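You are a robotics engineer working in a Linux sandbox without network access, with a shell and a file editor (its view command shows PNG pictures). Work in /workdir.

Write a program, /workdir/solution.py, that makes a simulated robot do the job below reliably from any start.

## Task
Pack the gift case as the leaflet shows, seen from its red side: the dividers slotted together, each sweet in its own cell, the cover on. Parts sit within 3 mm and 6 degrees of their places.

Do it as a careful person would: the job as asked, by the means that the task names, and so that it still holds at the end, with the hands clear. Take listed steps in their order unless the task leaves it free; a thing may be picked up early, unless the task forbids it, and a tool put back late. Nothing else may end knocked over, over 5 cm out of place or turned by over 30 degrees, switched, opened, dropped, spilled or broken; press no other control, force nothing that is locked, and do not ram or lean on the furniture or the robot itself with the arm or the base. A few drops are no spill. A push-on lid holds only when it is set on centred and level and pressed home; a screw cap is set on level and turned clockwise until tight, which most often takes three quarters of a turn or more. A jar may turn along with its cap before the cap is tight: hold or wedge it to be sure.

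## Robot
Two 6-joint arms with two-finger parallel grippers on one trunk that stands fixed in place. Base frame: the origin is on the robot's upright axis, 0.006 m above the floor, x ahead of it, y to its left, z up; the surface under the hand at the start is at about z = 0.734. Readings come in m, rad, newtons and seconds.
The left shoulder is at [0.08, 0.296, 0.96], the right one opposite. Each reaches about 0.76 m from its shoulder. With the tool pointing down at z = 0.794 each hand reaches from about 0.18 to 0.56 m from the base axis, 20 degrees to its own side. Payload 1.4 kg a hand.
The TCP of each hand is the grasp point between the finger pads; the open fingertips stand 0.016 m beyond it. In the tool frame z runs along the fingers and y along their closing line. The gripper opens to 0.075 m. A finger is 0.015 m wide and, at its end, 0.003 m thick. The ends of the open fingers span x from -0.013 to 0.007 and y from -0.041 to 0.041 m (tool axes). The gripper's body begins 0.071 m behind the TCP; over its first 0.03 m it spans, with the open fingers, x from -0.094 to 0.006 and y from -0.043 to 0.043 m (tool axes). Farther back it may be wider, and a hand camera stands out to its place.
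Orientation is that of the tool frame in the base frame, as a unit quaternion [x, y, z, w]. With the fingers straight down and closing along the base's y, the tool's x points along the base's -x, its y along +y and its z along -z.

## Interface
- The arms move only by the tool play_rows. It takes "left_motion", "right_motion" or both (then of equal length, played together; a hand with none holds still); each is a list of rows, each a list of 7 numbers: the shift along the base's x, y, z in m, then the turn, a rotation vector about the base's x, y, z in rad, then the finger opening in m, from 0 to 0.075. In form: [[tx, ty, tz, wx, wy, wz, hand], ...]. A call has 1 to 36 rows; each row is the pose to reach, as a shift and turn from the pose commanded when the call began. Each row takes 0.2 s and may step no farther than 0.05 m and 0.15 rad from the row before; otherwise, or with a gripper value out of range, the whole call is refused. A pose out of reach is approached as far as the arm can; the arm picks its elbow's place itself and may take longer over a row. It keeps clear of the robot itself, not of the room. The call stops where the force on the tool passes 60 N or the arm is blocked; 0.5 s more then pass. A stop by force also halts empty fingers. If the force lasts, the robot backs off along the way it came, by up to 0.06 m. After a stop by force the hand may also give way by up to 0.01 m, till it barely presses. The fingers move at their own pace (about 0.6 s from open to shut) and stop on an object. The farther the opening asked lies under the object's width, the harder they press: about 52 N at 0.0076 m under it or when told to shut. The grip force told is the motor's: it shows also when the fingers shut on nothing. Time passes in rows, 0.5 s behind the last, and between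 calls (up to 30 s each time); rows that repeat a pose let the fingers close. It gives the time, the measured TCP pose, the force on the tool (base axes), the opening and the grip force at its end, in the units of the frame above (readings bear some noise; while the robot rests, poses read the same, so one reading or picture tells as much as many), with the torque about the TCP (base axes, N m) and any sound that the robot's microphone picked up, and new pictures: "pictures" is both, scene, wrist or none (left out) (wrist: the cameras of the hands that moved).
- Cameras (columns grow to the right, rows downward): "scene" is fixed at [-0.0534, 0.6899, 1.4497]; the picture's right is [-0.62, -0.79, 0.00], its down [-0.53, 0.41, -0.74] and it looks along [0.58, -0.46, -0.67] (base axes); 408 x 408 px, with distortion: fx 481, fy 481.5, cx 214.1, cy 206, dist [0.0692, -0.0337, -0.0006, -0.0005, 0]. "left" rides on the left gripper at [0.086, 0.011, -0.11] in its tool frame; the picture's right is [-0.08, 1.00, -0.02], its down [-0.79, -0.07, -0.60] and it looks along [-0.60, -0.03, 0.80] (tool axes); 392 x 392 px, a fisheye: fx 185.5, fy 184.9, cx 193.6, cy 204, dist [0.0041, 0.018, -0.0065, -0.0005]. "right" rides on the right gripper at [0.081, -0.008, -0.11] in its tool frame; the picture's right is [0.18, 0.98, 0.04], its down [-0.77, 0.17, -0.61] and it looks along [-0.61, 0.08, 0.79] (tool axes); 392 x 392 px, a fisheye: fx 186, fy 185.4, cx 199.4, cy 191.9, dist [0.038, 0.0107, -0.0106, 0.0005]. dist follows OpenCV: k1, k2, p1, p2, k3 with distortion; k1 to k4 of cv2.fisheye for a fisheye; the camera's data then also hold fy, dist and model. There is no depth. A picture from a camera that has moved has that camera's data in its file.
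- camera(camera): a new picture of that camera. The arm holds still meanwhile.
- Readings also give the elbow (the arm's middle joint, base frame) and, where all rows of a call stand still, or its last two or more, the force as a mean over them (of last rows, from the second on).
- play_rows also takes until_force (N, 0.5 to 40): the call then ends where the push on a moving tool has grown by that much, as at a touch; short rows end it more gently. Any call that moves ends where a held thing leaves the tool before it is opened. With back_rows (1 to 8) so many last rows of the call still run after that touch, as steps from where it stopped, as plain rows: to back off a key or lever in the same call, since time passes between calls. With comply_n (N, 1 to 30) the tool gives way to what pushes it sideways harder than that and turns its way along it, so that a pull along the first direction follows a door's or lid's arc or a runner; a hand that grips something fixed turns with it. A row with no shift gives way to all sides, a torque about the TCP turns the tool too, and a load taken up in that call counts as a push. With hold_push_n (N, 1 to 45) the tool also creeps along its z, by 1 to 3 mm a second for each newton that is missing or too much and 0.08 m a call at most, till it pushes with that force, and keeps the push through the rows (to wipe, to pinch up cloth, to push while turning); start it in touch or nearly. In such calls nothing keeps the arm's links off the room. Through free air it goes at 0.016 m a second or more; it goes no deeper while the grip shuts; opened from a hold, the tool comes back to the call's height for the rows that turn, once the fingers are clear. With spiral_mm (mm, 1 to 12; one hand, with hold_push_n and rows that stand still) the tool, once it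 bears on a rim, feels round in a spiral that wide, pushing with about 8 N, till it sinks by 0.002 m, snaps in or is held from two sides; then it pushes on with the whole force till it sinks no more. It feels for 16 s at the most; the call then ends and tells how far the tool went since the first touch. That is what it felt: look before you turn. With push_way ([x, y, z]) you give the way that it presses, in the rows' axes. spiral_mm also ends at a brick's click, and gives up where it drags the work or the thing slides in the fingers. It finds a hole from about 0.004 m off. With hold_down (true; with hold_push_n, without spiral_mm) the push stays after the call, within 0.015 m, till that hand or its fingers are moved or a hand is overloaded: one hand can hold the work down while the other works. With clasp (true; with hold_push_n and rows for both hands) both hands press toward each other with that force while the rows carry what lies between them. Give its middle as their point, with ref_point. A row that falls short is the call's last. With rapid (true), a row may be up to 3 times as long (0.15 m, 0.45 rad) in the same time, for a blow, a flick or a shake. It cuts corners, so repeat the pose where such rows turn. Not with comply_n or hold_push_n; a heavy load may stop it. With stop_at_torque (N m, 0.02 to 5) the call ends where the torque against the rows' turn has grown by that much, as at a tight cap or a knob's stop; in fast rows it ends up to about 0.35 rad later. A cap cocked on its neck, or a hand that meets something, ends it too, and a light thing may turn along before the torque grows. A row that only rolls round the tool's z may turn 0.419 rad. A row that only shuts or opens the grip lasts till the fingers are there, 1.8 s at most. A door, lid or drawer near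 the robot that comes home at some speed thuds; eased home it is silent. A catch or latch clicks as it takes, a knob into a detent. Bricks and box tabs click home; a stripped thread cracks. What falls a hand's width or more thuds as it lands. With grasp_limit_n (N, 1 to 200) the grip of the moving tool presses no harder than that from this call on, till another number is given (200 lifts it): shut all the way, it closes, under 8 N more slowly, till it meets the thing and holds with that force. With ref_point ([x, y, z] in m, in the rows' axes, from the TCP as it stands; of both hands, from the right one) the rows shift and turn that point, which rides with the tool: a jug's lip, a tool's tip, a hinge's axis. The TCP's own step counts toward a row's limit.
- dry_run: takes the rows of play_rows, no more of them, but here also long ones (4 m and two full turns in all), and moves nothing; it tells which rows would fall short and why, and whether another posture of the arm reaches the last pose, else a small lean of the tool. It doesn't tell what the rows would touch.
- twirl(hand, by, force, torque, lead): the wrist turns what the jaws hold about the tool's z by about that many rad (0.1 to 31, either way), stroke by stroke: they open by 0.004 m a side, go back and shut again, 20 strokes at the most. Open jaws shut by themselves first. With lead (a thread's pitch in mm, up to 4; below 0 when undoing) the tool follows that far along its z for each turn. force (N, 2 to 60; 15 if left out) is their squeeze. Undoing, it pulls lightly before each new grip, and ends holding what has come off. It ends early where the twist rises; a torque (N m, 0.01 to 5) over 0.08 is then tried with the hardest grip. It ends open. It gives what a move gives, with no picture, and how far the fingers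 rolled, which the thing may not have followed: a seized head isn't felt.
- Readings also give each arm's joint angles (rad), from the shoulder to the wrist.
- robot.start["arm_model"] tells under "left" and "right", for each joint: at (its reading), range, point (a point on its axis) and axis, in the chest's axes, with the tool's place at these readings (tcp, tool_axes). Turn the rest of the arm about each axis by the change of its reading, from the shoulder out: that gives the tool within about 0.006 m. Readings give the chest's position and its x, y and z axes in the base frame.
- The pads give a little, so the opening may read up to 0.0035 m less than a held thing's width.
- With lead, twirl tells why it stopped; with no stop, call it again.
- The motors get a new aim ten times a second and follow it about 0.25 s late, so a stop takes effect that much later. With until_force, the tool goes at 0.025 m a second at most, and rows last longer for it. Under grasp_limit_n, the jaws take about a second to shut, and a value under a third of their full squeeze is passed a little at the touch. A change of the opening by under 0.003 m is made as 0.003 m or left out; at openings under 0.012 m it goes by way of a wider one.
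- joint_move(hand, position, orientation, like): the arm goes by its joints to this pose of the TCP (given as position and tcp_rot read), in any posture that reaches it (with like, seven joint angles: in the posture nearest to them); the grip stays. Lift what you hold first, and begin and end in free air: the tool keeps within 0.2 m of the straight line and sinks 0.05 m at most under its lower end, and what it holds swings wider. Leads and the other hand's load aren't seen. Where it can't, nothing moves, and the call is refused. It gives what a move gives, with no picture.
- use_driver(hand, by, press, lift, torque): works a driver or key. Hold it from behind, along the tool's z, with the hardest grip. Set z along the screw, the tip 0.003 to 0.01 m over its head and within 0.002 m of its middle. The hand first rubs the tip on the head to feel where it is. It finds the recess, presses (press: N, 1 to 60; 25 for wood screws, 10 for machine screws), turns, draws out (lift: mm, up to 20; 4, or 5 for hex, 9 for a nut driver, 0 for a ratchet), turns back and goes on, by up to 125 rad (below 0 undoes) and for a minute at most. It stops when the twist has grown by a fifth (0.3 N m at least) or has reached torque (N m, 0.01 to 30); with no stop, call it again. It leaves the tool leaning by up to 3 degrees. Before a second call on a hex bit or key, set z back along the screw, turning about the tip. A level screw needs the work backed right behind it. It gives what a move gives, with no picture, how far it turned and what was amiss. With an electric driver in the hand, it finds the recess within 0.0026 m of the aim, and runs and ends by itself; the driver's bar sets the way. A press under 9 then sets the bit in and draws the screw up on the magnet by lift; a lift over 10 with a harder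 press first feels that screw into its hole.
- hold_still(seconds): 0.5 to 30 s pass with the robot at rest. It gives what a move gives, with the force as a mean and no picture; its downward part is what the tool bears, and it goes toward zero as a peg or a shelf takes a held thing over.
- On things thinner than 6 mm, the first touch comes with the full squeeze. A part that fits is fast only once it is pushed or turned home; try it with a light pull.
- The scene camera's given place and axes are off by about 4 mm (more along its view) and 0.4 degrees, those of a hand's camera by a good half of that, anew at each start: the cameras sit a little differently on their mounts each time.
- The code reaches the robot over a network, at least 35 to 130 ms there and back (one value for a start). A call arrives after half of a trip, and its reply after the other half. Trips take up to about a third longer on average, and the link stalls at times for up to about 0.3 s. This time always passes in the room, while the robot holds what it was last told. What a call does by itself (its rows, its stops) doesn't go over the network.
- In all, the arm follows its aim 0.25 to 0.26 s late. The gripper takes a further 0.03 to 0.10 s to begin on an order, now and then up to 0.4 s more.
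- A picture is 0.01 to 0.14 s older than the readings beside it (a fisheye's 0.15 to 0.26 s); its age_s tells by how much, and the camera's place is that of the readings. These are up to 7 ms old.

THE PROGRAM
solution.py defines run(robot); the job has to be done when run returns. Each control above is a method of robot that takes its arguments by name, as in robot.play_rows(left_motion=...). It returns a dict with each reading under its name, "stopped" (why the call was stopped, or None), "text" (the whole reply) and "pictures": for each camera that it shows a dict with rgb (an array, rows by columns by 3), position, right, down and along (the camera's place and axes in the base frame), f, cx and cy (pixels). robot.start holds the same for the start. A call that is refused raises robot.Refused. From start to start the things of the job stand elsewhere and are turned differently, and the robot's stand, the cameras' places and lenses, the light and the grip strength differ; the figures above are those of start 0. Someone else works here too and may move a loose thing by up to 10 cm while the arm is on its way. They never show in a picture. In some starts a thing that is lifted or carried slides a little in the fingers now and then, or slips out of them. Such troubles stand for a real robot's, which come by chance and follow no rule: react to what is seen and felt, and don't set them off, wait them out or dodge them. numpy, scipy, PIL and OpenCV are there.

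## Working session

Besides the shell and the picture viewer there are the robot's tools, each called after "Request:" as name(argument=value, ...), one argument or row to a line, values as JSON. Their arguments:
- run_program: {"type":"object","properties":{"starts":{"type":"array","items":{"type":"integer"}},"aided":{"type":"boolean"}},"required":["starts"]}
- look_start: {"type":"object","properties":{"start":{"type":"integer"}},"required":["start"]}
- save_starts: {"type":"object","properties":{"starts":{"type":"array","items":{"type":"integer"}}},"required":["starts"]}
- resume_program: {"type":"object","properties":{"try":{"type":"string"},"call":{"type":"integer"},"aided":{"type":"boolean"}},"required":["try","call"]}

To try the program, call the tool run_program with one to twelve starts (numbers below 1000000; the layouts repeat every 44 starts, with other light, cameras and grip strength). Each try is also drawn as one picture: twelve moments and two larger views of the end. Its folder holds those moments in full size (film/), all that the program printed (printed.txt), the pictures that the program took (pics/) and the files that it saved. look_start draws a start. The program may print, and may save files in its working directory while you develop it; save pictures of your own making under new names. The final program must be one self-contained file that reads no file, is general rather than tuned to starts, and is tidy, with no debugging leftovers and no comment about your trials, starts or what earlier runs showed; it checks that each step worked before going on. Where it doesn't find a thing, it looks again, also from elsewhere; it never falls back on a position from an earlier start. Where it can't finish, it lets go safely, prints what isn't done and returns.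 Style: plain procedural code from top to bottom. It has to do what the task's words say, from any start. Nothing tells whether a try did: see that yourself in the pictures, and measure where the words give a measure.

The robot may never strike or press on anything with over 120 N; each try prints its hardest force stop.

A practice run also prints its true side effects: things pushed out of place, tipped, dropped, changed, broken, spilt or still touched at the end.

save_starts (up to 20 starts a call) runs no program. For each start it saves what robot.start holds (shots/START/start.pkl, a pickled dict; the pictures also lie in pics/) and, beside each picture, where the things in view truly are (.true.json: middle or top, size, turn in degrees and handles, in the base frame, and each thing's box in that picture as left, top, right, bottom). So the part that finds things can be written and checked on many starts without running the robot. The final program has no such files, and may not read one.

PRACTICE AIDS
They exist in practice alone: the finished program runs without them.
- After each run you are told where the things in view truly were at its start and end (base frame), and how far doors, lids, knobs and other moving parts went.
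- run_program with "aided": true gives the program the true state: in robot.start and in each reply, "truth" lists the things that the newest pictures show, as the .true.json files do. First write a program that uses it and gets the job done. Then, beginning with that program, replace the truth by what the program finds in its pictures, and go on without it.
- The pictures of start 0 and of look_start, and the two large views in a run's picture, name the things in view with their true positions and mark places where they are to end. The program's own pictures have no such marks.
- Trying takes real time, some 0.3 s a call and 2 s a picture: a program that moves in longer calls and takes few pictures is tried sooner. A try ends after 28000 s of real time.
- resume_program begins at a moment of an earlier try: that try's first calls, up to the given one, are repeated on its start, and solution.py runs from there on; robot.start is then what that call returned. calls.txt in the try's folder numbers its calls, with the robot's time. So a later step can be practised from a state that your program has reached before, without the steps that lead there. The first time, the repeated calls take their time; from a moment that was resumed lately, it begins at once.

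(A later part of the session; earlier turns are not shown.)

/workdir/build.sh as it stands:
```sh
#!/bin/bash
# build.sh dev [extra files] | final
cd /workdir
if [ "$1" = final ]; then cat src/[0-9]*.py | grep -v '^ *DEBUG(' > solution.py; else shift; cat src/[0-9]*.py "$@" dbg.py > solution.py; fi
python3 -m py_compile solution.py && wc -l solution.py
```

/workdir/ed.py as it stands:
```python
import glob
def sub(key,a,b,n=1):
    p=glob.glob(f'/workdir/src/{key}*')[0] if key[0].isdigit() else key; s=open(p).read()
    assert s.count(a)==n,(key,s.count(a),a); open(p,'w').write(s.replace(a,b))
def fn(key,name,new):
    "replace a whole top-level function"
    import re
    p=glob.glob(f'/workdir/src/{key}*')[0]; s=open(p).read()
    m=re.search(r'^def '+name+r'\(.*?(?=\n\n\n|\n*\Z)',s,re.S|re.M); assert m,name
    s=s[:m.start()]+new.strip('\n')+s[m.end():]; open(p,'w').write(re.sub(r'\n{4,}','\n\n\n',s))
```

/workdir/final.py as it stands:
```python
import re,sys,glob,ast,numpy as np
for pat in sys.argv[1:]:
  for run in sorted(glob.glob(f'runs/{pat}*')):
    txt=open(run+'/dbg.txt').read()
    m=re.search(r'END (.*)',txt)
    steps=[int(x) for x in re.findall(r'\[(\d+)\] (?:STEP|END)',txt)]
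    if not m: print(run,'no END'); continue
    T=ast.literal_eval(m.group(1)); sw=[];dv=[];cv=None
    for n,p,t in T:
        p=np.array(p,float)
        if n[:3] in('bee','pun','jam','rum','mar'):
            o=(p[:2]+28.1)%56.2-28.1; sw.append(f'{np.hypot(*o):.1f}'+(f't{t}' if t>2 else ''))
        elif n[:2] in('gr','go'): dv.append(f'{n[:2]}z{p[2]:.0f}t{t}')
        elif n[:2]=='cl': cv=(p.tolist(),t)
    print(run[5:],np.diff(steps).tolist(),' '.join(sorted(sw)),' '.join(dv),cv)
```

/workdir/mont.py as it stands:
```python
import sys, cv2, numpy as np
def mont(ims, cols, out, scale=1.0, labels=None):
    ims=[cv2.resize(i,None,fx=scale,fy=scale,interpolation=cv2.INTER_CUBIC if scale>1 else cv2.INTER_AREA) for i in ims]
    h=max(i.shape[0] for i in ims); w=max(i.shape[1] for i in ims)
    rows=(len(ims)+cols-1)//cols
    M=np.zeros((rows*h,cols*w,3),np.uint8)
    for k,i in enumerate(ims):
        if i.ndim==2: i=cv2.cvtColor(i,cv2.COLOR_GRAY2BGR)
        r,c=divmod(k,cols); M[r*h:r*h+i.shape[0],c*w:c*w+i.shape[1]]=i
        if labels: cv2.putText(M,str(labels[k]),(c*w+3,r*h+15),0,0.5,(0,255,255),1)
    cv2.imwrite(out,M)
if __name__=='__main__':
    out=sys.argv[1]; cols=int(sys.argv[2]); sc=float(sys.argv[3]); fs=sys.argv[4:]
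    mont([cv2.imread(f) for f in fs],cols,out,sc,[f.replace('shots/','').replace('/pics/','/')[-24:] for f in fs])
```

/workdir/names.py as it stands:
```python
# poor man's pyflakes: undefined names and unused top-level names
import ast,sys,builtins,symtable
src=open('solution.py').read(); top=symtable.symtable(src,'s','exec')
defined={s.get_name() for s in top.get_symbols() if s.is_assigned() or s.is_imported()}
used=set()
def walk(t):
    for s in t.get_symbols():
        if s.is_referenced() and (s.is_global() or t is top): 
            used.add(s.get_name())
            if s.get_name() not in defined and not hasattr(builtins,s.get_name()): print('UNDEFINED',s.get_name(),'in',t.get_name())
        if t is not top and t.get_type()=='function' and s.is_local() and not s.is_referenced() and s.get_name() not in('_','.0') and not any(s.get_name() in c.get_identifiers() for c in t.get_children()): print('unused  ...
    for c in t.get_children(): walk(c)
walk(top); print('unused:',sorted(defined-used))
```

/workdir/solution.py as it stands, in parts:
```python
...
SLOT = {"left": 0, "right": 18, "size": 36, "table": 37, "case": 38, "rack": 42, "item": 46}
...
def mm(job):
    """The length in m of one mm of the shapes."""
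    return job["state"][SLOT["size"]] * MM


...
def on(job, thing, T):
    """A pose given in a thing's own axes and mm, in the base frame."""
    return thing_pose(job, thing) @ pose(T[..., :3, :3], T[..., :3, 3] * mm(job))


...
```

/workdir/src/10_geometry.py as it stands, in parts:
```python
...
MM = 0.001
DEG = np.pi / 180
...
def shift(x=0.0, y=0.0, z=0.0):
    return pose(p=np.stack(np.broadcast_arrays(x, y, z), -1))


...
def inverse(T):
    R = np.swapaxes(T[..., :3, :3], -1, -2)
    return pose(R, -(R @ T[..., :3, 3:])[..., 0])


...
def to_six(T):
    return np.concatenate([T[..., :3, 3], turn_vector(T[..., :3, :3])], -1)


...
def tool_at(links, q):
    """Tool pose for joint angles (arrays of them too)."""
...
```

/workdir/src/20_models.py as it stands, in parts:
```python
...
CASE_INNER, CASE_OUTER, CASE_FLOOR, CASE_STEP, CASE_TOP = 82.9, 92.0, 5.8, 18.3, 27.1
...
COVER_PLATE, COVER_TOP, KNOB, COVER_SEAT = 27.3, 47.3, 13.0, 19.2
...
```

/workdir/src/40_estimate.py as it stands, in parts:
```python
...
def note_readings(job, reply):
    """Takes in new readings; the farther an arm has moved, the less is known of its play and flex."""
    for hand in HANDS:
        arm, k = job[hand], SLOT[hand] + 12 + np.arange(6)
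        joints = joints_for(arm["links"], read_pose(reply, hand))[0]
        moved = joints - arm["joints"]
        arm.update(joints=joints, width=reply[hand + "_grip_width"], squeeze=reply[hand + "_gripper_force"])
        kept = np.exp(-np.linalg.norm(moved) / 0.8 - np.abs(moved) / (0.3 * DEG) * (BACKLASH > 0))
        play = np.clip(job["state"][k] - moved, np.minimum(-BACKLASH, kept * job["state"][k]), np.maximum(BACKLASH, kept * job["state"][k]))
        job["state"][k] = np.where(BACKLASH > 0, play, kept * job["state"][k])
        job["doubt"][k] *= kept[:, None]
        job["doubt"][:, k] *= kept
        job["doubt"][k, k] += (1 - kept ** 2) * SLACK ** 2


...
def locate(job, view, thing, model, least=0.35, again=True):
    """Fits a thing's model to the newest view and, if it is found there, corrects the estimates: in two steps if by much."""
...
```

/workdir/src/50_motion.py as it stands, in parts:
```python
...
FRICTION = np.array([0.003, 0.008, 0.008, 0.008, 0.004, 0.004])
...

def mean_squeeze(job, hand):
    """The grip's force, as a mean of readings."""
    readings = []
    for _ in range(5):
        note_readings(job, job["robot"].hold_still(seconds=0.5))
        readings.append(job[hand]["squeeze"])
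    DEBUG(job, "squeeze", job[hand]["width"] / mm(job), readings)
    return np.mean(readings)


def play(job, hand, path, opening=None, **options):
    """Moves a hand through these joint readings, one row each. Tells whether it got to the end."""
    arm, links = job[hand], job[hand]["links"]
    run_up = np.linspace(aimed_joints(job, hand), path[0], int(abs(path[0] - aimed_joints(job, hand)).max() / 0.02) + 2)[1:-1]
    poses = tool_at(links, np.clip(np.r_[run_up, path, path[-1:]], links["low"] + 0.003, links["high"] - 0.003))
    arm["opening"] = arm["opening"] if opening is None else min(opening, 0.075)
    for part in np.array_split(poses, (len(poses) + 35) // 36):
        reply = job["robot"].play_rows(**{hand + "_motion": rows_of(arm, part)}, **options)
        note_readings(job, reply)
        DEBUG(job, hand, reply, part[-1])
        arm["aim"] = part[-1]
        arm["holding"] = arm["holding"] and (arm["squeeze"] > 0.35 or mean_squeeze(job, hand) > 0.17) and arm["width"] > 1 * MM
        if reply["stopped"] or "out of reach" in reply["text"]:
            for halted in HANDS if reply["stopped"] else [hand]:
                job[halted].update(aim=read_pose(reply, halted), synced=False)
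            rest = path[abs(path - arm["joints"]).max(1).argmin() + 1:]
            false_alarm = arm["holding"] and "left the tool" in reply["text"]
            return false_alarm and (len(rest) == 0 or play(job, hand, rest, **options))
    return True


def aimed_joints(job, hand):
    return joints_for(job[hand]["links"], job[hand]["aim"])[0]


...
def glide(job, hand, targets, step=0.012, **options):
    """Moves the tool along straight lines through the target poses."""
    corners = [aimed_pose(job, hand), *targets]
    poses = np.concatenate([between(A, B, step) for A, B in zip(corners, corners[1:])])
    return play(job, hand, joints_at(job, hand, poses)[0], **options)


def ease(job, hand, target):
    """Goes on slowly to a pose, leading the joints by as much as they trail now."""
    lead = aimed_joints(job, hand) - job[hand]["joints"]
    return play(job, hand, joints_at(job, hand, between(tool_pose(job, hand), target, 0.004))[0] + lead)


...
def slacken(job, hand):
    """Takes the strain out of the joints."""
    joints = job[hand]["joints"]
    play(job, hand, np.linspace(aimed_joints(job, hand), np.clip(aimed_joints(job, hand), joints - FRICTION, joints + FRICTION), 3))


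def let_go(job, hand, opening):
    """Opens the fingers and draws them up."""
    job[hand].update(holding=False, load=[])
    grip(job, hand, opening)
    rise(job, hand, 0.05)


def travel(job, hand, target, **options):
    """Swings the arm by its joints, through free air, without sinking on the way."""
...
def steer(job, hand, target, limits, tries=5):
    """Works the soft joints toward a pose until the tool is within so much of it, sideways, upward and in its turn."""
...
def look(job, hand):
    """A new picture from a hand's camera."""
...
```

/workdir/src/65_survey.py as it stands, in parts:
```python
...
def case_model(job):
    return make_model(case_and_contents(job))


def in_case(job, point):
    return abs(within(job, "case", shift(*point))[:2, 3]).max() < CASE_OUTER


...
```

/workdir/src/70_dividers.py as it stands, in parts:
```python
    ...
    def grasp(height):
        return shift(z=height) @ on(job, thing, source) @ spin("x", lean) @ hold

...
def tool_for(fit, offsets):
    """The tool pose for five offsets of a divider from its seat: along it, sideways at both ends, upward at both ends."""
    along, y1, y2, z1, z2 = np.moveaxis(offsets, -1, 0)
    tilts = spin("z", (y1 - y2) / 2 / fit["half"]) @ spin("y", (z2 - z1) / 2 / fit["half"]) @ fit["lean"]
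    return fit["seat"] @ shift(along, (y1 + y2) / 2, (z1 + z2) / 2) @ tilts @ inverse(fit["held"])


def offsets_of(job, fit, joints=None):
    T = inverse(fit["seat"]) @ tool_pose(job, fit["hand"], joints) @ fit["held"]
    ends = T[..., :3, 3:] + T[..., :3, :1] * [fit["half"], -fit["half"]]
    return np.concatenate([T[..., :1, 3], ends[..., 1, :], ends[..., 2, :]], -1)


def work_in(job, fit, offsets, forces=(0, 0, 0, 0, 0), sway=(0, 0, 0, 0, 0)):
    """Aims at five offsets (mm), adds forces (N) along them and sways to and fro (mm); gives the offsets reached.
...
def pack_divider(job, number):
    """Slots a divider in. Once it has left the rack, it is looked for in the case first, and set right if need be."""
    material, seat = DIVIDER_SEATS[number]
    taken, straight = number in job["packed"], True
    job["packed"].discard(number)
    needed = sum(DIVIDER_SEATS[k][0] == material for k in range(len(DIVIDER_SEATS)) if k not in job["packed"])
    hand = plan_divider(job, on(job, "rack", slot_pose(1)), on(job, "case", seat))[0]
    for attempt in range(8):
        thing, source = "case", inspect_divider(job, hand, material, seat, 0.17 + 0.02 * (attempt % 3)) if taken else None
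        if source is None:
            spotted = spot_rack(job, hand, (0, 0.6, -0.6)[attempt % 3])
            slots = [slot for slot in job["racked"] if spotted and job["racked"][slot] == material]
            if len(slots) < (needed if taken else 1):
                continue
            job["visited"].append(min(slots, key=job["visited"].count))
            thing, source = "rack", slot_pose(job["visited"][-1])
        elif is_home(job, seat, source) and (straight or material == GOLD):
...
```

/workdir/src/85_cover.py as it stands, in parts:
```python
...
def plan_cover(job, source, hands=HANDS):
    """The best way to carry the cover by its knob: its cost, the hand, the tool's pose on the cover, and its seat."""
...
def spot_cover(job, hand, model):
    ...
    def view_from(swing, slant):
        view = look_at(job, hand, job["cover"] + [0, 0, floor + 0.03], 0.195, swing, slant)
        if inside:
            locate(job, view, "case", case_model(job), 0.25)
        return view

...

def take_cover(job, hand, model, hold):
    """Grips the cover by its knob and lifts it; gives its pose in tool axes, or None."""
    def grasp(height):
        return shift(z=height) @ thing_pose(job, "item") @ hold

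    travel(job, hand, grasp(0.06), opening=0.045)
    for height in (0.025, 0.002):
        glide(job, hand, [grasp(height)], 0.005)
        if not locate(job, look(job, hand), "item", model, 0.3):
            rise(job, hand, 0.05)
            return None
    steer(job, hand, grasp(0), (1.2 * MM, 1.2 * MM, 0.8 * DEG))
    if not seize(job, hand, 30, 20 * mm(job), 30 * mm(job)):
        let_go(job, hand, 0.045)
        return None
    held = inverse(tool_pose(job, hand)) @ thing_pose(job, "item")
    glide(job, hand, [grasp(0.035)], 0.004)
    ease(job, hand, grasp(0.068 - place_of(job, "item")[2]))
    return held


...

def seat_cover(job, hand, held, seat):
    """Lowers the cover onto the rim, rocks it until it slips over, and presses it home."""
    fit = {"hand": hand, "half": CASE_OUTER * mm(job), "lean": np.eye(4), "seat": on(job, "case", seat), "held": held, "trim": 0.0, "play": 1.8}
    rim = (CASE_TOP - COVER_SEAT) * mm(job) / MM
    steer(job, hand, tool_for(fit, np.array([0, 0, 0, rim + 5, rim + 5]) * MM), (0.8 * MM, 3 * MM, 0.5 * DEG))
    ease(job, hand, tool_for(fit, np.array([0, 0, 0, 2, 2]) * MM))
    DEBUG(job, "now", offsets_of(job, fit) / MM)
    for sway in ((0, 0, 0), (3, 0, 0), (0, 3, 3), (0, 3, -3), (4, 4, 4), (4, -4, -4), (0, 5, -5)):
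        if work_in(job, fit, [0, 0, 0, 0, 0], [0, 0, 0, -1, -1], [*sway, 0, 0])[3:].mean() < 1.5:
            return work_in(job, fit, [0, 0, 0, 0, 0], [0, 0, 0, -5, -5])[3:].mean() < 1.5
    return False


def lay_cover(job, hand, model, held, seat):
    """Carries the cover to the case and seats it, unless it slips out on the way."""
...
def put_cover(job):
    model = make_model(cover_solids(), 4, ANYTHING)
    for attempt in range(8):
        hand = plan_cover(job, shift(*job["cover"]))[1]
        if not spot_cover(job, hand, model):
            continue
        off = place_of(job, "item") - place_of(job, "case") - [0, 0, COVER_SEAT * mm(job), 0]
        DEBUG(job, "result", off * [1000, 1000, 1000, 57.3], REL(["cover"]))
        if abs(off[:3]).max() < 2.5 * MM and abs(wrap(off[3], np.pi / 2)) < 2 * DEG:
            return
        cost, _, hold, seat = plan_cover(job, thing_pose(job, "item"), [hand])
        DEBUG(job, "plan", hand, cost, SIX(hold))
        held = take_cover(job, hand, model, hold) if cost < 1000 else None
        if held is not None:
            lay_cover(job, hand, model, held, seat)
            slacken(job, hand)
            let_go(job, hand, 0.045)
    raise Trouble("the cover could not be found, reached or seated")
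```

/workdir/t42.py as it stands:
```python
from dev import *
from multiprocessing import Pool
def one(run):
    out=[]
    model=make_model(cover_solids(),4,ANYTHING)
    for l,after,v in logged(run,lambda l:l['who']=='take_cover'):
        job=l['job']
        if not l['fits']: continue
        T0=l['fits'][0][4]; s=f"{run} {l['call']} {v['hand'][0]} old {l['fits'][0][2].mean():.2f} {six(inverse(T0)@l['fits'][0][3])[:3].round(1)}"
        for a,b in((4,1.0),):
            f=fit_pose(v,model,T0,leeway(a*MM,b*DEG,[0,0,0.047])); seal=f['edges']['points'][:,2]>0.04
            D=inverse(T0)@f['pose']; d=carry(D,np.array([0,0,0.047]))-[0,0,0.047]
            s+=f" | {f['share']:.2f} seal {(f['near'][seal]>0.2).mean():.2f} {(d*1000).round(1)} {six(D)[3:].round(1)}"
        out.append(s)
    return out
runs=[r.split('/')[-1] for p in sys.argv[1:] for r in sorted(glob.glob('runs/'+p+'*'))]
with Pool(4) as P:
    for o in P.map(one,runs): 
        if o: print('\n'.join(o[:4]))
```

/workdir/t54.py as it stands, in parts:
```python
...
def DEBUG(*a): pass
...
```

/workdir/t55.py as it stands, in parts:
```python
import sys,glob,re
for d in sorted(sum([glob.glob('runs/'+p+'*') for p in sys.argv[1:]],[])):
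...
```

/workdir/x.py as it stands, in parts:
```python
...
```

```bash
cd /workdir && python3 t55.py 04 | cut -c1-200; sed -n 1,93p src/10_geometry.py | grep -n "^def "
```

```text
042_start0 R | | (1,1,8.0) (-1,-1,0.3) (-3,-3,-2.0) (-4,-1,-1.9) R
042_start18 R | | (3,1,9.0) (1,0,5.7) (1,1,4.0) (2,1,4.0) (3,0,4.1) (-0,-1,4.0) (2,0,3.2) (1,-0,2.8) | (1,0,8.1) (1,-1,5.9) (1,-0,3.3) (1,-1,3.3) (2,-1,3.2) (-0,-1,2.9) (-0,1,3.0) (0,1,1.7) | (2,1,9.5
042_start2 R | | (3,3,9.3) (2,2,7.4) (2,2,7.0) (2,1,7.2) (2,1,3.3) (3,-0,3.8) (4,-1,3.3) (1,-2,2.9) (2,-1,2.3) (-1,-2,0.0) (-1,-2,0.1) (-0,-2,0.2) (-4,-2,-3.9) (-3,-1,-2.8) R
042_start34 R | | (1,-1,6.2) (-1,-0,0.4) (-3,-1,-3.6) R
042_start37 R | | (-0,0,3.7) (-1,-0,0.3) (-5,-1,-4.2) R
042_start40 R | | (-0,1,5.3) (-1,-0,1.0) (-3,-2,-2.9) R
042_start42 R | | (2,1,9.9) (-1,0,3.8) (-1,-1,0.4) (-3,-2,-0.9) (-3,-2,-1.0) (-3,-2,-0.7) R
046_start10 R | | (1,0,1.7) (0,0,-0.1) (-3,-0,-5.0) R
046_start11 R | | (1,2,9.3) (-3,-1,-0.7) (-4,-2,-3.0) (-4,-2,-2.8) (-4,-2,-3.0) R
046_start4 R | | (-0,1,3.9) (-1,0,-0.5) (-2,0,-2.5) R
046_start5 R | | (-1,-1,2.2) (-0,0,0.0) (-2,-1,-3.3) R
046_start8 R | | (0,0,6.1) (-2,-1,0.6) (-4,-2,-1.0) R
048_start12 R | | (1,2,9.8) (-0,-2,0.1) (-2,-1,-2.7) R
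048_start13 R | | (2,3,8.3) (3,0,4.1) (3,0,4.3) (-2,-2,-0.0) (-2,-2,-0.0) (-2,-2,-0.3) (-3,-3,-2.3) (-3,-3,-2.0) (-3,-3,-2.0) (-3,-2,-1.9) (-3,-2,-1.9) (-3,-2,-1.9) R
048_start15 R | | (1,0,3.2) (0,1,0.1) (-2,1,-2.8) R
048_start16 R | | (1,-0,5.4) (-1,1,-0.8) (-2,3,-3.2) (-2,3,-2.9) (-2,3,-2.8) (-2,2,-2.7) (-2,2,-2.7) (-2,1,-2.3) R
048_start22 R | | (-1,-0,7.4) (-1,-1,1.2) (-3,-1,-1.5) R
048_start23 R | | (2,1,8.3) (2,-0,5.8) (-0,-1,-1.1) (-2,-0,-3.4) R
048_start26 R | | (1,-0,3.7) (1,1,0.2) (-0,1,-1.4) R
048_start28 R | | (2,2,9.9) (-1,-1,-0.6) (-3,-1,-2.5) R
048_start3 R | | (1,-0,4.5) (-0,1,-0.8) (-2,2,-2.2) (-2,2,-2.4) (-2,2,-2.4) R
7:def turn(v):
11:def turn_vector(R):
15:def pose(R=np.eye(3), p=(0, 0, 0)):
22:def shift(x=0.0, y=0.0, z=0.0):
26:def spin(axis, angle):
36:def inverse(T):
41:def carry(T, X):
45:def from_six(x):
49:def to_six(T):
53:def unit(v):
57:def wrap(angle, period=2 * np.pi):
61:def pointing(yaw, pitch=0.0, lean=0.0):
68:def project(picture, X):
86:def rays(picture, uv):
```

```bash
cd /workdir && cat > e1.py <<'EOF'
from ed import *
sub('40','np.linalg.norm(moved) / 0.8','np.linalg.norm(moved) / 1.6')
sub('50','''def mean_squeeze(''','''def in_steps(links, path):
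    """The tool poses after the first of these joint readings, with more put in where a step is too long for one row."""
    poses = tool_at(links, path)
    counts = np.linalg.norm(to_six(inverse(poses[:-1]) @ poses[1:]) / np.repeat([0.046, 0.14], 3), axis=1).astype(int) + 2
    return tool_at(links, np.concatenate([np.linspace(a, b, count)[1:] for a, b, count in zip(path, path[1:], counts)]))


def mean_squeeze(''')
sub('50','''/ 0.02) + 2)[1:-1]
    poses = tool_at(links, np.clip(''','''/ 0.02) + 2)[:-1]
    poses = in_steps(links, np.clip(''')
sub('50','''    play(job, hand, np.linspace(aimed_joints(job, hand), np.clip(aimed_joints(job, hand), joints - FRICTION, joints + FRICTION), 3))''',
'''    play(job, hand, np.tile(np.clip(aimed_joints(job, hand), joints - FRICTION, joints + FRICTION), (2, 1)))''')
sub('50','''    """Opens the fingers and draws them up."""
    job[hand].update(holding=False, load=[])
''','''    """Opens the fingers and draws them up. The case may have been nudged within its play."""
    job[hand].update(holding=False, load=[])
    k = SLOT["case"] + np.arange(4)
    job["doubt"][k, k] += np.square([0.5 * MM, 0.5 * MM, 0, 0.2 * DEG])
''')
sub('85','''            locate(job, view, "case", case_model(job), 0.25)
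        return view''','''            locate(job, view, "case", case_model(job), 0.12)
        return view''')
sub('85','''    locate(job, view, "case", case_model(job), 0.25)
    return fit''','''    locate(job, view, "case", case_model(job), 0.15)
    return fit''')
sub('85','''    for height in (0.025, 0.002):
        glide(job, hand, [grasp(height)], 0.005)
        if not locate(job, look(job, hand), "item", model, 0.3):''','''    for height in (0.06, 0.025, 0.002):
        glide(job, hand, [grasp(height)], 0.005)
        if not locate(job, look(job, hand), "item", model, 0.38):''')
sub('85','''def take_cover(''','''def rehearse(job, hand, tool):
    """Looks at the case from where the hand will hold the cover over it, since an arm's errors change with its posture."""
    travel(job, hand, shift(z=0.047) @ tool, opening=0.045)
    locate(job, look(job, hand), "case", case_model(job))


def take_cover(''')
fn('85','seat_cover','''def seat_cover(job, hand, held, seat):
    """Lowers the cover onto the rim, rocks it and urges it toward the middle until it slips over, and presses it home."""
    fit = {"hand": hand, "half": CASE_OUTER * mm(job), "lean": np.eye(4), "seat": on(job, "case", seat), "held": held, "trim": 0.0, "play": np.inf}
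    rim, push = (CASE_TOP - COVER_SEAT) * mm(job) / MM, np.array([0, 0, 0, -1.0, -1.0])
    steer(job, hand, tool_for(fit, np.array([0, 0, 0, rim + 5, rim + 5]) * MM), (0.8 * MM, 3 * MM, 0.5 * DEG))
    ease(job, hand, tool_for(fit, np.array([0, 0, 0, 2, 2]) * MM))
    DEBUG(job, "now", offsets_of(job, fit) / MM)
    for sway in ((0, 0, 0), (0, 0, 0), (3, 0, 0), (0, 3, 3), (0, 3, -3), (4, 4, 4), (4, -4, -4), (0, 5, -5)):
        now = work_in(job, fit, [0, 0, 0, 0, 0], push, [*sway, 0, 0])
        if now[3:].mean() < 2.5:
            return work_in(job, fit, [0, 0, 0, 0, 0], [0, 0, 0, -5, -5])[3:].mean() < 1.5
        push[:3] -= now[:3] * [0.12, 0.06, 0.06]
    return False
''')
sub('85','''    for attempt in range(8):
        hand = plan_cover(job, shift(*job["cover"]))[1]''','''    for tries_left in range(12, -1, -1):
        hand = plan_cover(job, shift(*job["cover"]))[1]''')
sub('85','''        held = take_cover(job, hand, model, hold) if cost < 1000 else None
        if held is not None:''','''        if cost >= 1000 or not tries_left:
            continue
        if not in_case(job, job["cover"]):
            rehearse(job, hand, on(job, "case", seat) @ hold)
        held = take_cover(job, hand, model, hold)
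        if held is not None:''')
EOF
PYTHONPATH=. python3 e1.py && ./build.sh dev x.py && python3 names.py | grep -v "unused local"
```

```text
1945 solution.py
unused: []
```

Request:
run_program(
  starts=[41,35,29,33,39,43],
  aided=true,
)

```text
start 41: the program ran to its end; ended at 1866 s after 1241 calls; force stops 0; side effects: none; picture: runs/056_start41/film.png
truly, at the start (base frame, m): green divider middle [0.447, -0.228, 0.749], turned -94.0 degrees; gold divider middle [0.504, -0.231, 0.749], turned -94.0 degrees; green divider middle [0.476, -0.23, 0.749], turned -94.0 degrees; gold divider middle [0.533, -0.233, 0.749], turned -94.0 degrees; beehive sweet middle [0.433, 0.346, 0.752], turned 58.0 degrees; punch cake middle [0.448, 0.228, 0.75], turned 116.0 degrees; jam biscuit middle [0.391, 0.377, 0.748], turned 164.0 degrees; rum ball middle [0.468, 0.271, 0.751], turned -155.0 degrees; marzipan dome middle [0.385, 0.241, 0.751], turned 122.0 degrees; punch cake middle [0.364, 0.324, 0.75], turned 155.0 degrees; jam biscuit middle [0.327, 0.235, 0.748], turned 107.0 degrees; rum ball middle [0.484, 0.315, 0.751], turned 36.0 degrees; beehive sweet middle [0.413, 0.298, 0.752], turned -91.0 degrees; clear cover middle [0.672, -0.284, 0.756], turned -82.0 degrees; sweets tray middle [0.42, 0.291, 0.737], turned -108.0 degrees; divider rack middle [0.49, -0.23, 0.739], turned -94.0 degrees
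truly, at the end (base frame, m): green divider middle [0.537, 0.02, 0.748], turned 93.0 degrees; gold divider middle [0.508, 0.046, 0.748], turned -177.0 degrees; green divider middle [0.483, 0.018, 0.748], turned -87.0 degrees; gold divider middle [0.511, -0.008, 0.748], turned -177.0 degrees; beehive sweet middle [0.459, -0.037, 0.753], turned 7.0 degrees; punch cake middle [0.564, 0.023, 0.751], turned 63.0 degrees; jam biscuit middle [0.454, 0.071, 0.749], turned 104.0 degrees; rum ball middle [0.456, 0.017, 0.752], turned 168.0 degrees; marzipan dome middle [0.508, 0.019, 0.752], turned 85.0 degrees; punch cake middle [0.512, -0.033, 0.751], turned 110.0 degrees; jam biscuit middle [0.566, -0.032, 0.749], turned 78.0 degrees; rum ball middle [0.507, 0.072, 0.752], turned -30.0 degrees; beehive sweet middle [0.561, 0.074, 0.753], turned -127.0 degrees; clear cover middle [0.511, 0.02, 0.774], turned -87.0 degrees; sweets tray middle [0.42, 0.291, 0.737], turned -108.0 degrees; divider rack middle [0.489, -0.231, 0.739], turned -94.0 degrees

start 35: the program ran to its end; ended at 1026 s after 611 calls; force stops 0; side effects: none; picture: runs/056_start35/film.png
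truly, at the start (base frame, m): green divider middle [0.394, -0.096, 0.764], turned -83.0 degrees; gold divider middle [0.449, -0.089, 0.764], turned -83.0 degrees; green divider middle [0.421, -0.092, 0.764], turned -83.0 degrees; gold divider middle [0.477, -0.085, 0.764], turned -83.0 degrees; beehive sweet middle [0.445, 0.331, 0.767], turned -150.0 degrees; punch cake middle [0.345, 0.472, 0.765], turned -115.0 degrees; jam biscuit middle [0.409, 0.383, 0.763], turned -106.0 degrees; rum ball middle [0.303, 0.428, 0.766], turned -68.0 degrees; marzipan dome middle [0.292, 0.353, 0.766], turned 172.0 degrees; punch cake middle [0.414, 0.438, 0.765], turned 73.0 degrees; jam biscuit middle [0.283, 0.281, 0.763], turned -106.0 degrees; rum ball middle [0.349, 0.395, 0.766], turned 46.0 degrees; beehive sweet middle [0.354, 0.3, 0.767], turned -29.0 degrees; clear cover middle [0.619, -0.083, 0.771], turned -180.0 degrees; sweets tray middle [0.36, 0.383, 0.753], turned -84.0 degrees; gift case middle [0.501, 0.147, 0.762], turned -84.0 degrees
truly, at the end (base frame, m): green divider middle [0.528, 0.15, 0.763], turned -84.0 degrees; gold divider middle [0.505, 0.12, 0.763], turned 7.0 degrees; green divider middle [0.476, 0.143, 0.763], turned -84.0 degrees; gold divider middle [0.5, 0.173, 0.763], turned 7.0 degrees; beehive sweet middle [0.456, 0.089, 0.768], turned 172.0 degrees; punch cake middle [0.554, 0.151, 0.766], turned 178.0 degrees; jam biscuit middle [0.56, 0.1, 0.764], turned -158.0 degrees; rum ball middle [0.45, 0.14, 0.767], turned -150.0 degrees; marzipan dome middle [0.501, 0.146, 0.767], turned 74.0 degrees; punch cake middle [0.508, 0.095, 0.766], turned 12.0 degrees; jam biscuit middle [0.445, 0.192, 0.764], turned -77.0 degrees; rum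 ball middle [0.497, 0.198, 0.767], turned -6.0 degrees; beehive sweet middle [0.55, 0.204, 0.768], turned -67.0 degrees; clear cover middle [0.503, 0.146, 0.789], turned -174.0 degrees; sweets tray middle [0.36, 0.383, 0.753], turned -84.0 degrees

start 29: the program ran to its end; ended at 1501 s after 830 calls; force stops 0; side effects: none; picture: runs/056_start29/film.png
truly, at the start (base frame, m): green divider middle [0.348, -0.176, 0.757], turned -75.0 degrees; gold divider middle [0.404, -0.161, 0.756], turned -75.0 degrees; green divider middle [0.376, -0.169, 0.757], turned -75.0 degrees; gold divider middle [0.432, -0.154, 0.756], turned -75.0 degrees; beehive sweet middle [0.359, 0.437, 0.759], turned -149.0 degrees; punch cake middle [0.432, 0.364, 0.758], turned 94.0 degrees; jam biscuit middle [0.32, 0.466, 0.756], turned -98.0 degrees; rum ball middle [0.434, 0.305, 0.759], turned -29.0 degrees; marzipan dome middle [0.351, 0.292, 0.759], turned 88.0 degrees; punch cake middle [0.472, 0.418, 0.758], turned 147.0 degrees; jam biscuit middle [0.292, 0.328, 0.756], turned 10.0 degrees; rum ball middle [0.294, 0.389, 0.759], turned -137.0 degrees; beehive sweet middle [0.383, 0.354, 0.759], turned 62.0 degrees; clear cover middle [0.594, -0.114, 0.764], turned -84.0 degrees; sweets tray middle [0.377, 0.376, 0.745], turned -97.0 degrees; divider rack middle [0.39, -0.165, 0.747], turned -75.0 degrees
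truly, at the end (base frame, m): green divider middle [0.505, 0.112, 0.756], turned -88.0 degrees; gold divider middle [0.476, 0.138, 0.755], turned 2.0 degrees; green divider middle [0.451, 0.111, 0.756], turned -88.0 degrees; gold divider middle [0.478, 0.085, 0.755], turned 1.0 degrees; beehive sweet middle [0.531, 0.167, 0.76], turned 143.0 degrees; punch cake middle [0.532, 0.113, 0.759], turned 41.0 degrees; jam biscuit middle [0.534, 0.059, 0.757], turned 164.0 degrees; rum ball middle [0.476, 0.165, 0.76], turned -74.0 degrees; marzipan dome middle [0.477, 0.112, 0.759], turned 51.0 degrees; punch cake middle [0.48, 0.058, 0.759], turned 88.0 degrees; jam biscuit middle [0.422, 0.164, 0.757], turned 10.0 degrees; rum ball middle [0.424, 0.11, 0.76], turned 133.0 degrees; beehive sweet middle [0.425, 0.056, 0.76], turned 9.0 degrees; clear cover middle [0.594, -0.114, 0.764], turned -84.0 degrees; sweets tray middle [0.377, 0.376, 0.745], turned -97.0 degrees; divider rack middle [0.39, -0.165, 0.747], turned -75.0 degrees
Stopped: the cover could not be found, reached or seated. Not done: cover.

start 33: the program ran to its end; ended at 1565 s after 1009 calls; force stops 0; side effects: none; picture: runs/056_start33/film.png
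truly, at the start (base frame, m): green divider middle [0.426, -0.168, 0.749], turned -66.0 degrees; gold divider middle [0.483, -0.143, 0.749], turned -66.0 degrees; green divider middle [0.454, -0.155, 0.749], turned -66.0 degrees; gold divider middle [0.511, -0.13, 0.749], turned -66.0 degrees; beehive sweet middle [0.456, 0.45, 0.752], turned -176.0 degrees; punch cake middle [0.584, 0.311, 0.75], turned 46.0 degrees; jam biscuit middle [0.586, 0.39, 0.748], turned 175.0 degrees; rum ball middle [0.513, 0.46, 0.751], turned -159.0 degrees; marzipan dome middle [0.536, 0.327, 0.751], turned -177.0 degrees; punch cake middle [0.447, 0.397, 0.75], turned -107.0 degrees; jam biscuit middle [0.563, 0.467, 0.748], turned -51.0 degrees; rum ball middle [0.481, 0.307, 0.751], turned 136.0 degrees; beehive sweet middle [0.538, 0.38, 0.752], turned 115.0 degrees; clear cover middle [0.71, -0.175, 0.757], turned -178.0 degrees; divider rack middle [0.468, -0.149, 0.739], turned -66.0 degrees; gift case middle [0.545, 0.11, 0.747], turned -87.0 degrees
truly, at the end (base frame, m): green divider middle [0.574, 0.113, 0.748], turned -87.0 degrees; gold divider middle [0.543, 0.14, 0.748], turned 3.0 degrees; green divider middle [0.516, 0.109, 0.748], turned -87.0 degrees; gold divider middle [0.546, 0.082, 0.748], turned 3.0 degrees; beehive sweet middle [0.599, 0.171, 0.753], turned 161.0 degrees; punch cake middle [0.603, 0.113, 0.752], turned 17.0 degrees; jam biscuit middle [0.485, 0.166, 0.75], turned 168.0 degrees; rum ball middle [0.488, 0.108, 0.753], turned -173.0 degrees; marzipan dome middle [0.544, 0.11, 0.752], turned -178.0 degrees; punch cake middle [0.547, 0.053, 0.752], turned -158.0 degrees; jam biscuit middle [0.605, 0.055, 0.75], turned -95.0 degrees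; rum ball middle [0.543, 0.168, 0.753], turned 137.0 degrees; beehive sweet middle [0.49, 0.051, 0.753], turned 108.0 degrees; clear cover middle [0.546, 0.11, 0.777], turned -177.0 degrees; sweets tray middle [0.521, 0.392, 0.736], turned -83.0 degrees

start 39: the program ran to its end; ended at 2432 s after 1208 calls; force stops 0; side effects: none; picture: runs/056_start39/film.png
truly, at the start (base frame, m): green divider middle [0.463, -0.28, 0.762], turned -99.0 degrees; gold divider middle [0.52, -0.289, 0.762], turned -99.0 degrees; green divider middle [0.491, -0.285, 0.762], turned -99.0 degrees; gold divider middle [0.549, -0.294, 0.762], turned -99.0 degrees; beehive sweet middle [0.518, 0.259, 0.766], turned 172.0 degrees; punch cake middle [0.467, 0.272, 0.764], turned 155.0 degrees; jam biscuit middle [0.598, 0.26, 0.762], turned -145.0 degrees; rum ball middle [0.58, 0.191, 0.765], turned 2.0 degrees; marzipan dome middle [0.475, 0.13, 0.765], turned 32.0 degrees; punch cake middle [0.449, 0.219, 0.764], turned -13.0 degrees; jam biscuit middle [0.535, 0.154, 0.762], turned 80.0 degrees; rum ball middle [0.58, 0.14, 0.765], turned -152.0 degrees; beehive sweet middle [0.51, 0.204, 0.766], turned 54.0 degrees; clear cover middle [0.703, -0.352, 0.77], turned 18.0 degrees; divider rack middle [0.506, -0.287, 0.753], turned -99.0 degrees
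truly, at the end (base frame, m): green divider middle [0.579, -0.041, 0.761], turned 91.0 degrees; gold divider middle [0.551, -0.015, 0.761], turned -179.0 degrees; green divider middle [0.525, -0.042, 0.761], turned 91.0 degrees; gold divider middle [0.552, -0.068, 0.761], turned -179.0 degrees; beehive sweet middle [0.518, 0.259, 0.766], turned 172.0 degrees; punch cake middle [0.607, -0.04, 0.765], turned 103.0 degrees; jam biscuit middle [0.607, -0.095, 0.763], turned 138.0 degrees; rum ball middle [0.58, 0.191, 0.765], turned 2.0 degrees; marzipan dome middle [0.475, 0.13, 0.765], turned 32.0 degrees; punch cake middle [0.552, -0.096, 0.765], turned -45.0 degrees; jam biscuit middle [0.535, 0.154, 0.762], turned 80.0 degrees; rum ball middle [0.58, 0.14, 0.765], turned -152.0 degrees; beehive sweet middle [0.603, 0.071, 0.766], turned 21.0 degrees; clear cover middle [0.703, -0.352, 0.77], turned 18.0 degrees; divider rack middle [0.499, -0.29, 0.753], turned -101.0 degrees
A sweet stays 3 mm from the middle of its cell.
Stopped: a sweet could not be found, reached or set in its cell. Not done: middle row of sweets, front row of sweets, last check of the packing, cover.

start 43: the program ran to its end; ended at 1227 s after 675 calls; force stops 0; side effects: none; picture: runs/056_start43/film.png
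truly, at the start (base frame, m): green divider middle [0.352, -0.218, 0.747], turned -77.0 degrees; gold divider middle [0.408, -0.205, 0.746], turned -77.0 degrees; green divider middle [0.38, -0.212, 0.747], turned -77.0 degrees; gold divider middle [0.435, -0.199, 0.746], turned -77.0 degrees; beehive sweet middle [0.368, 0.274, 0.749], turned -19.0 degrees; punch cake middle [0.49, 0.295, 0.748], turned -80.0 degrees; jam biscuit middle [0.453, 0.234, 0.746], turned -66.0 degrees; rum ball middle [0.452, 0.355, 0.749], turned 90.0 degrees; marzipan dome middle [0.425, 0.305, 0.748], turned 127.0 degrees; punch cake middle [0.372, 0.387, 0.748], turned -168.0 degrees; jam biscuit middle [0.373, 0.212, 0.746], turned -85.0 degrees; rum ball middle [0.421, 0.39, 0.749], turned -6.0 degrees; beehive sweet middle [0.301, 0.31, 0.749], turned -119.0 degrees; clear cover middle [0.63, -0.222, 0.754], turned -101.0 degrees; sweets tray middle [0.411, 0.309, 0.735], turned -56.0 degrees; divider rack middle [0.394, -0.209, 0.737], turned -77.0 degrees
truly, at the end (base frame, m): green divider middle [0.486, 0.037, 0.746], turned -90.0 degrees; gold divider middle [0.512, 0.063, 0.745], turned -1.0 degrees; green divider middle [0.539, 0.036, 0.746], turned -90.0 degrees; gold divider middle [0.512, 0.01, 0.745], turned 180.0 degrees; beehive sweet middle [0.567, 0.088, 0.75], turned -56.0 degrees; punch cake middle [0.513, -0.018, 0.749], turned -120.0 degrees; jam biscuit middle [0.461, 0.089, 0.747], turned -103.0 degrees; rum ball middle [0.514, 0.088, 0.75], turned 45.0 degrees; marzipan dome middle [0.512, 0.037, 0.749], turned 82.0 degrees; punch cake middle [0.567, 0.036, 0.749], turned 131.0 degrees; jam biscuit middle [0.566, -0.017, 0.747], turned -107.0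 degrees; rum ball middle [0.461, 0.037, 0.75], turned -66.0 degrees; beehive sweet middle [0.46, -0.016, 0.75], turned 144.0 degrees; clear cover middle [0.512, 0.037, 0.772], turned -90.0 degrees; sweets tray middle [0.411, 0.309, 0.735], turned -56.0 degrees; divider rack middle [0.393, -0.209, 0.737], turned -77.0 degrees
```

```bash
cd /workdir && python3 final.py 056 | cut -c1-250; k=$(grep -n "STEP cover" runs/056_start29/dbg.txt | cut -d: -f1); tail -n +$k runs/056_start29/dbg.txt | grep -v " mv " | head -40 | cut -c1-170
```

```text
056_start29 [120, 35, 32, 32, 39, 118, 105, 165, 44, 140] 0.1 0.1 0.1 0.9 0.9 0.9 1.1 1.3 1.5 goz15t0 goz15t0 grz16t0 grz16t0 None
056_start33 [30, 33, 35, 34, 121, 221, 185, 126, 44, 180] 0.0 0.9 1.0 1.0 1.0 1.4 1.4 1.4 1.9 grz14t0 grz14t0 goz14t0 goz14t4 ([1.0, -0.1, 42.6], 0)
056_start35 [31, 34, 35, 31, 32, 105, 134, 108, 44, 57] 0.5 0.5 0.6 0.7 0.7 0.9 1.1 1.1 1.8 grz15t0 grz15t0 goz15t0 goz15t0 ([1.1, -0.1, 43.0], 0)
056_start39 [58, 34, 32, 35, 35, 647, 367] 0.5 1.1 1.3 grz14t0 grz14t0 goz14t2 goz14t4 None
056_start41 [31, 36, 33, 41, 47, 294, 239, 201, 279, 40] 0.2 0.8 0.8 1.1 1.3 1.4 1.6 1.8 2.1 goz15t0 goz15t0 grz15t0 grz15t0 ([1.1, 1.0, 42.3], 0)
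056_start43 [31, 35, 40, 39, 38, 198, 100, 110, 47, 37] 0.3 0.9 0.9 1.2 1.2 1.5 1.6 1.6 1.6 grz16t0 grz16t0 goz15t0 goz15t0 ([-1.1, 1.1, 43.4], 0)
[690] STEP cover
[693] cover 0.9988 0.5951 -0.119
[693]   fit item 0.57 379 [ 1.05  2.77 -1.86 -0.2  -0.1   0.58]
[695]   fit item 0.66 396 [-0.28  1.83 -1.61  0.28  0.18  0.12]
[695] result [ 118.06 -226.17  -18.36    3.8 ] []
[695] plan right 1.111 [ -3.43  -2.88  47.08 -50.38 138.43  15.4 ]
[697]   fit case 0.48 551 [-0.78  2.83 -0.74 -0.42 -0.37 -0.23]
[700]   fit item 0.32 382 [-0.31  0.24 -2.29  0.07 -0.01  0.04]
[703] cover 0.9997 0.5951 -0.1209
[703]   fit item 0.55 382 [ 0.41  0.81 -1.13 -0.14 -0.    0.59]
[705]   fit item 0.64 389 [-0.29  2.17 -0.89  0.32 -0.07  0.08]
[705] result [ 117.85 -227.48  -18.36    3.85] []
[705] plan right 1.115 [ -3.43  -2.88  47.08 -50.38 138.43  15.4 ]
[707]   fit case 0.49 509 [-0.57  0.74 -0.42 -0.01  0.   -0.09]
[710]   fit item 0.38 382 [-0.49 -0.19 -2.62  0.1  -0.2   0.2 ]
[712]   fit item 0.35 366 [-0.34  0.12 -0.33  0.08  0.53 -0.11]
[715] cover 1 0.5951 -0.117
[715]   fit item 0.49 384 [-1.51 -0.49  0.77 -0.29 -0.22  0.55]
[717]   fit item 0.64 393 [-0.15  1.51 -0.51  0.22  0.14  0.02]
[717] result [ 117.15 -227.14  -18.36    3.75] []
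[717] plan right 1.114 [ -3.43  -2.88  47.09 -50.38 138.43  15.4 ]
[719]   fit case 0.46 497 [-0.02  0.84  0.   -0.06  0.05 -0.17]
[722]   fit item 0.41 381 [-0.93  0.09 -1.78  0.19 -0.01  0.09]
[724]   fit item 0.34 370 [ 0.15  0.41 -1.08  0.03 -0.05  0.14]
[727] cover 0.9999 0.5951 -0.119
[727]   fit item 0.6 379 [-1.8  -0.45  0.73 -0.08 -0.17  0.82]
[729]   fit item 0.67 391 [ 0.57  1.43  0.07  0.18  0.03 -0.12]
[729] result [ 117.1  -227.4   -18.37    3.95] []
[729] plan right 1.118 [ -3.43  -2.88  47.09 -50.38 138.43  15.4 ]
[731]   fit case 0.46 497 [-0.02 -0.07  0.38 -0.07  0.09 -0.1 ]
[734]   fit item 0.38 378 [-1.09 -0.13 -2.   -0.14 -0.07  0.08]
[737] cover 1 0.5951 -0.1209
[737]   fit item 0.54 379 [ 0.42  1.01 -0.81 -0.22 -0.27 -1.21]
[739]   fit item 0.68 393 [-0.51  1.78 -0.26  0.29  0.19 -0.16]
[739] result [ 117.21 -227.28  -18.37    3.94] []
[739] plan right 1.118 [ -3.43  -2.88  47.1  -50.38 138.43  15.4 ]
[741]   fit case 0.49 489 [ 0.12 -0.01  0.38 -0.1  -0.07 -0.12]
[744]   fit item 0.38 382 [-1.1  -0.39 -1.72  0.12  0.04 -0.  ]
[747] cover 0.9992 0.5951 -0.119
[747]   fit item 0.57 382 [-0.13  1.6  -0.47 -0.25 -0.02  0.57]
```

```bash
cd /workdir && cat show.py | head -30; python3 show.py 056_start29 3 1.5 695 700 712; python3 t42.py 056 | cut -c1-200
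```

```text
"show.py RUN cols scale [crop] calls...: overlays"
import sys,pickle,glob,cv2,numpy as np
from mont import mont
from vis0 import draw
def load(run):
    run=sorted(glob.glob(f'/workdir/runs/{run}'))[-1]; L=pickle.load(open(run+'/log.pkl','rb'))
    F=sorted([f for f in glob.glob(run+'/pics/*.png') if '/000_' not in f and 'scene' not in f],key=lambda f:int(f.split('/')[-1].split('_')[0]))
    for l,f in zip(L,F): l['file']=f
    return L
def pict(l): return dict(l['view'],rgb=cv2.imread(l['file'])[...,::-1].copy())
if __name__=='__main__':
    L=load(sys.argv[1]); cols=int(sys.argv[2]); sc=float(sys.argv[3]); a=sys.argv[4:]; raw='raw' in a; full='full' in a; a=[x for x in a if x not in('raw','full')]
    sel=[l for l in L if any((int(x.split('-')[0])<=l['call']<=int(x.split('-')[-1])) for x in a)]; ims=[]
    for l in sel:
        F=[] if raw else l['fits']
        im=draw(pict(l),[np.concatenate([f[1][~f[2]] for f in F]),np.concatenate([f[1][f[2]] for f in F])] if F else [],sc)
        ims.append(im if full else im[:int(250*sc),int(30*sc):int(362*sc)])
    mont(ims,cols,'v/a.png',1,[f"{l['call']} {l['who']}" for l in sel])
056_start29 700 r old 0.32 [-0.3  0.2 -2.3] | 0.35 seal 1.00 [-0.4  0.2 -2.6] [ 0.2 -0.2 -0. ]
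056_start29 710 r old 0.38 [-0.5 -0.2 -2.6] | 0.38 seal 1.00 [-0.7 -0.3 -2.8] [ 0.2 -0.4  0.2]
056_start29 712 r old 0.35 [-0.3  0.1 -0.3] | 0.42 seal 0.00 [-1.  -0.4  5.9] [ 0.5 -1.3 -0.1]
056_start29 722 r old 0.41 [-0.9  0.1 -1.8] | 0.41 seal 1.00 [-0.9 -0.1 -2. ] [ 0.3 -0.1  0.1]
056_start33 839 r old 0.62 [-0.3 -0.4 -1.6] | 0.62 seal 0.77 [-0.4 -0.4 -1.6] [-0.1 -0.1 -0.1]
056_start33 841 r old 0.50 [ 0.3 -0.2  0.1] | 0.45 seal 0.50 [ 0.2 -0.2  0.3] [ 0.  -0.4  0.1]
056_start33 843 r old 0.37 [-0.7  0.9  0.1] | 0.35 seal 0.00 [-1.   1.9  0.2] [-0.3 -0.1 -0.1]
056_start33 853 r old 0.67 [-0.1 -1.6 -1.7] | 0.67 seal 0.73 [-0.1 -1.5 -1.7] [-0.2 -0.  -0.2]
056_start35 579 r old 0.83 [ 4.2 -0.9 -3.7] | 0.82 seal 0.69 [ 4.2 -0.7 -3.9] [-0.2 -0.1  0. ]
056_start35 581 r old 0.55 [-0.8 -1.4  2.1] | 0.63 seal 0.77 [-0.2 -1.3 -0.6] [-0.1 -1.3  0.1]
056_start35 583 r old 0.60 [-0.6 -0.2 -0.8] | 0.60 seal 0.42 [-0.3 -0.5 -0.8] [0.3 0.3 0.2]
056_start41 1210 r old 0.87 [-0.6  2.3 -3.4] | 0.87 seal 0.83 [-0.6  2.1 -3.5] [0.3 0.  0.2]
056_start41 1212 r old 0.70 [ 0.2  0.8 -0.6] | 0.70 seal 0.72 [ 0.2  0.8 -0.7] [ 0.  -0.   0.2]
056_start41 1214 r old 0.70 [-0.2  0.8  0.1] | 0.69 seal 0.71 [-0.3  0.8  0.1] [-0.  -0.2  0.1]
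056_start43 648 r old 0.88 [-0.8 -1.4 -3.1] | 0.87 seal 0.71 [-1.1 -1.5 -3.3] [ 0.2 -0.5 -0.4]
056_start43 650 r old 0.92 [-0.6 -0.2 -0.7] | 0.92 seal 0.73 [-0.8 -0.2 -0.8] [ 0.  -0.3 -0.1]
056_start43 652 r old 0.87 [-0.8 -0.1  0.1] | 0.88 seal 0.73 [-0.7  0.2  0.2] [-0.4  0.2 -0. ]
```

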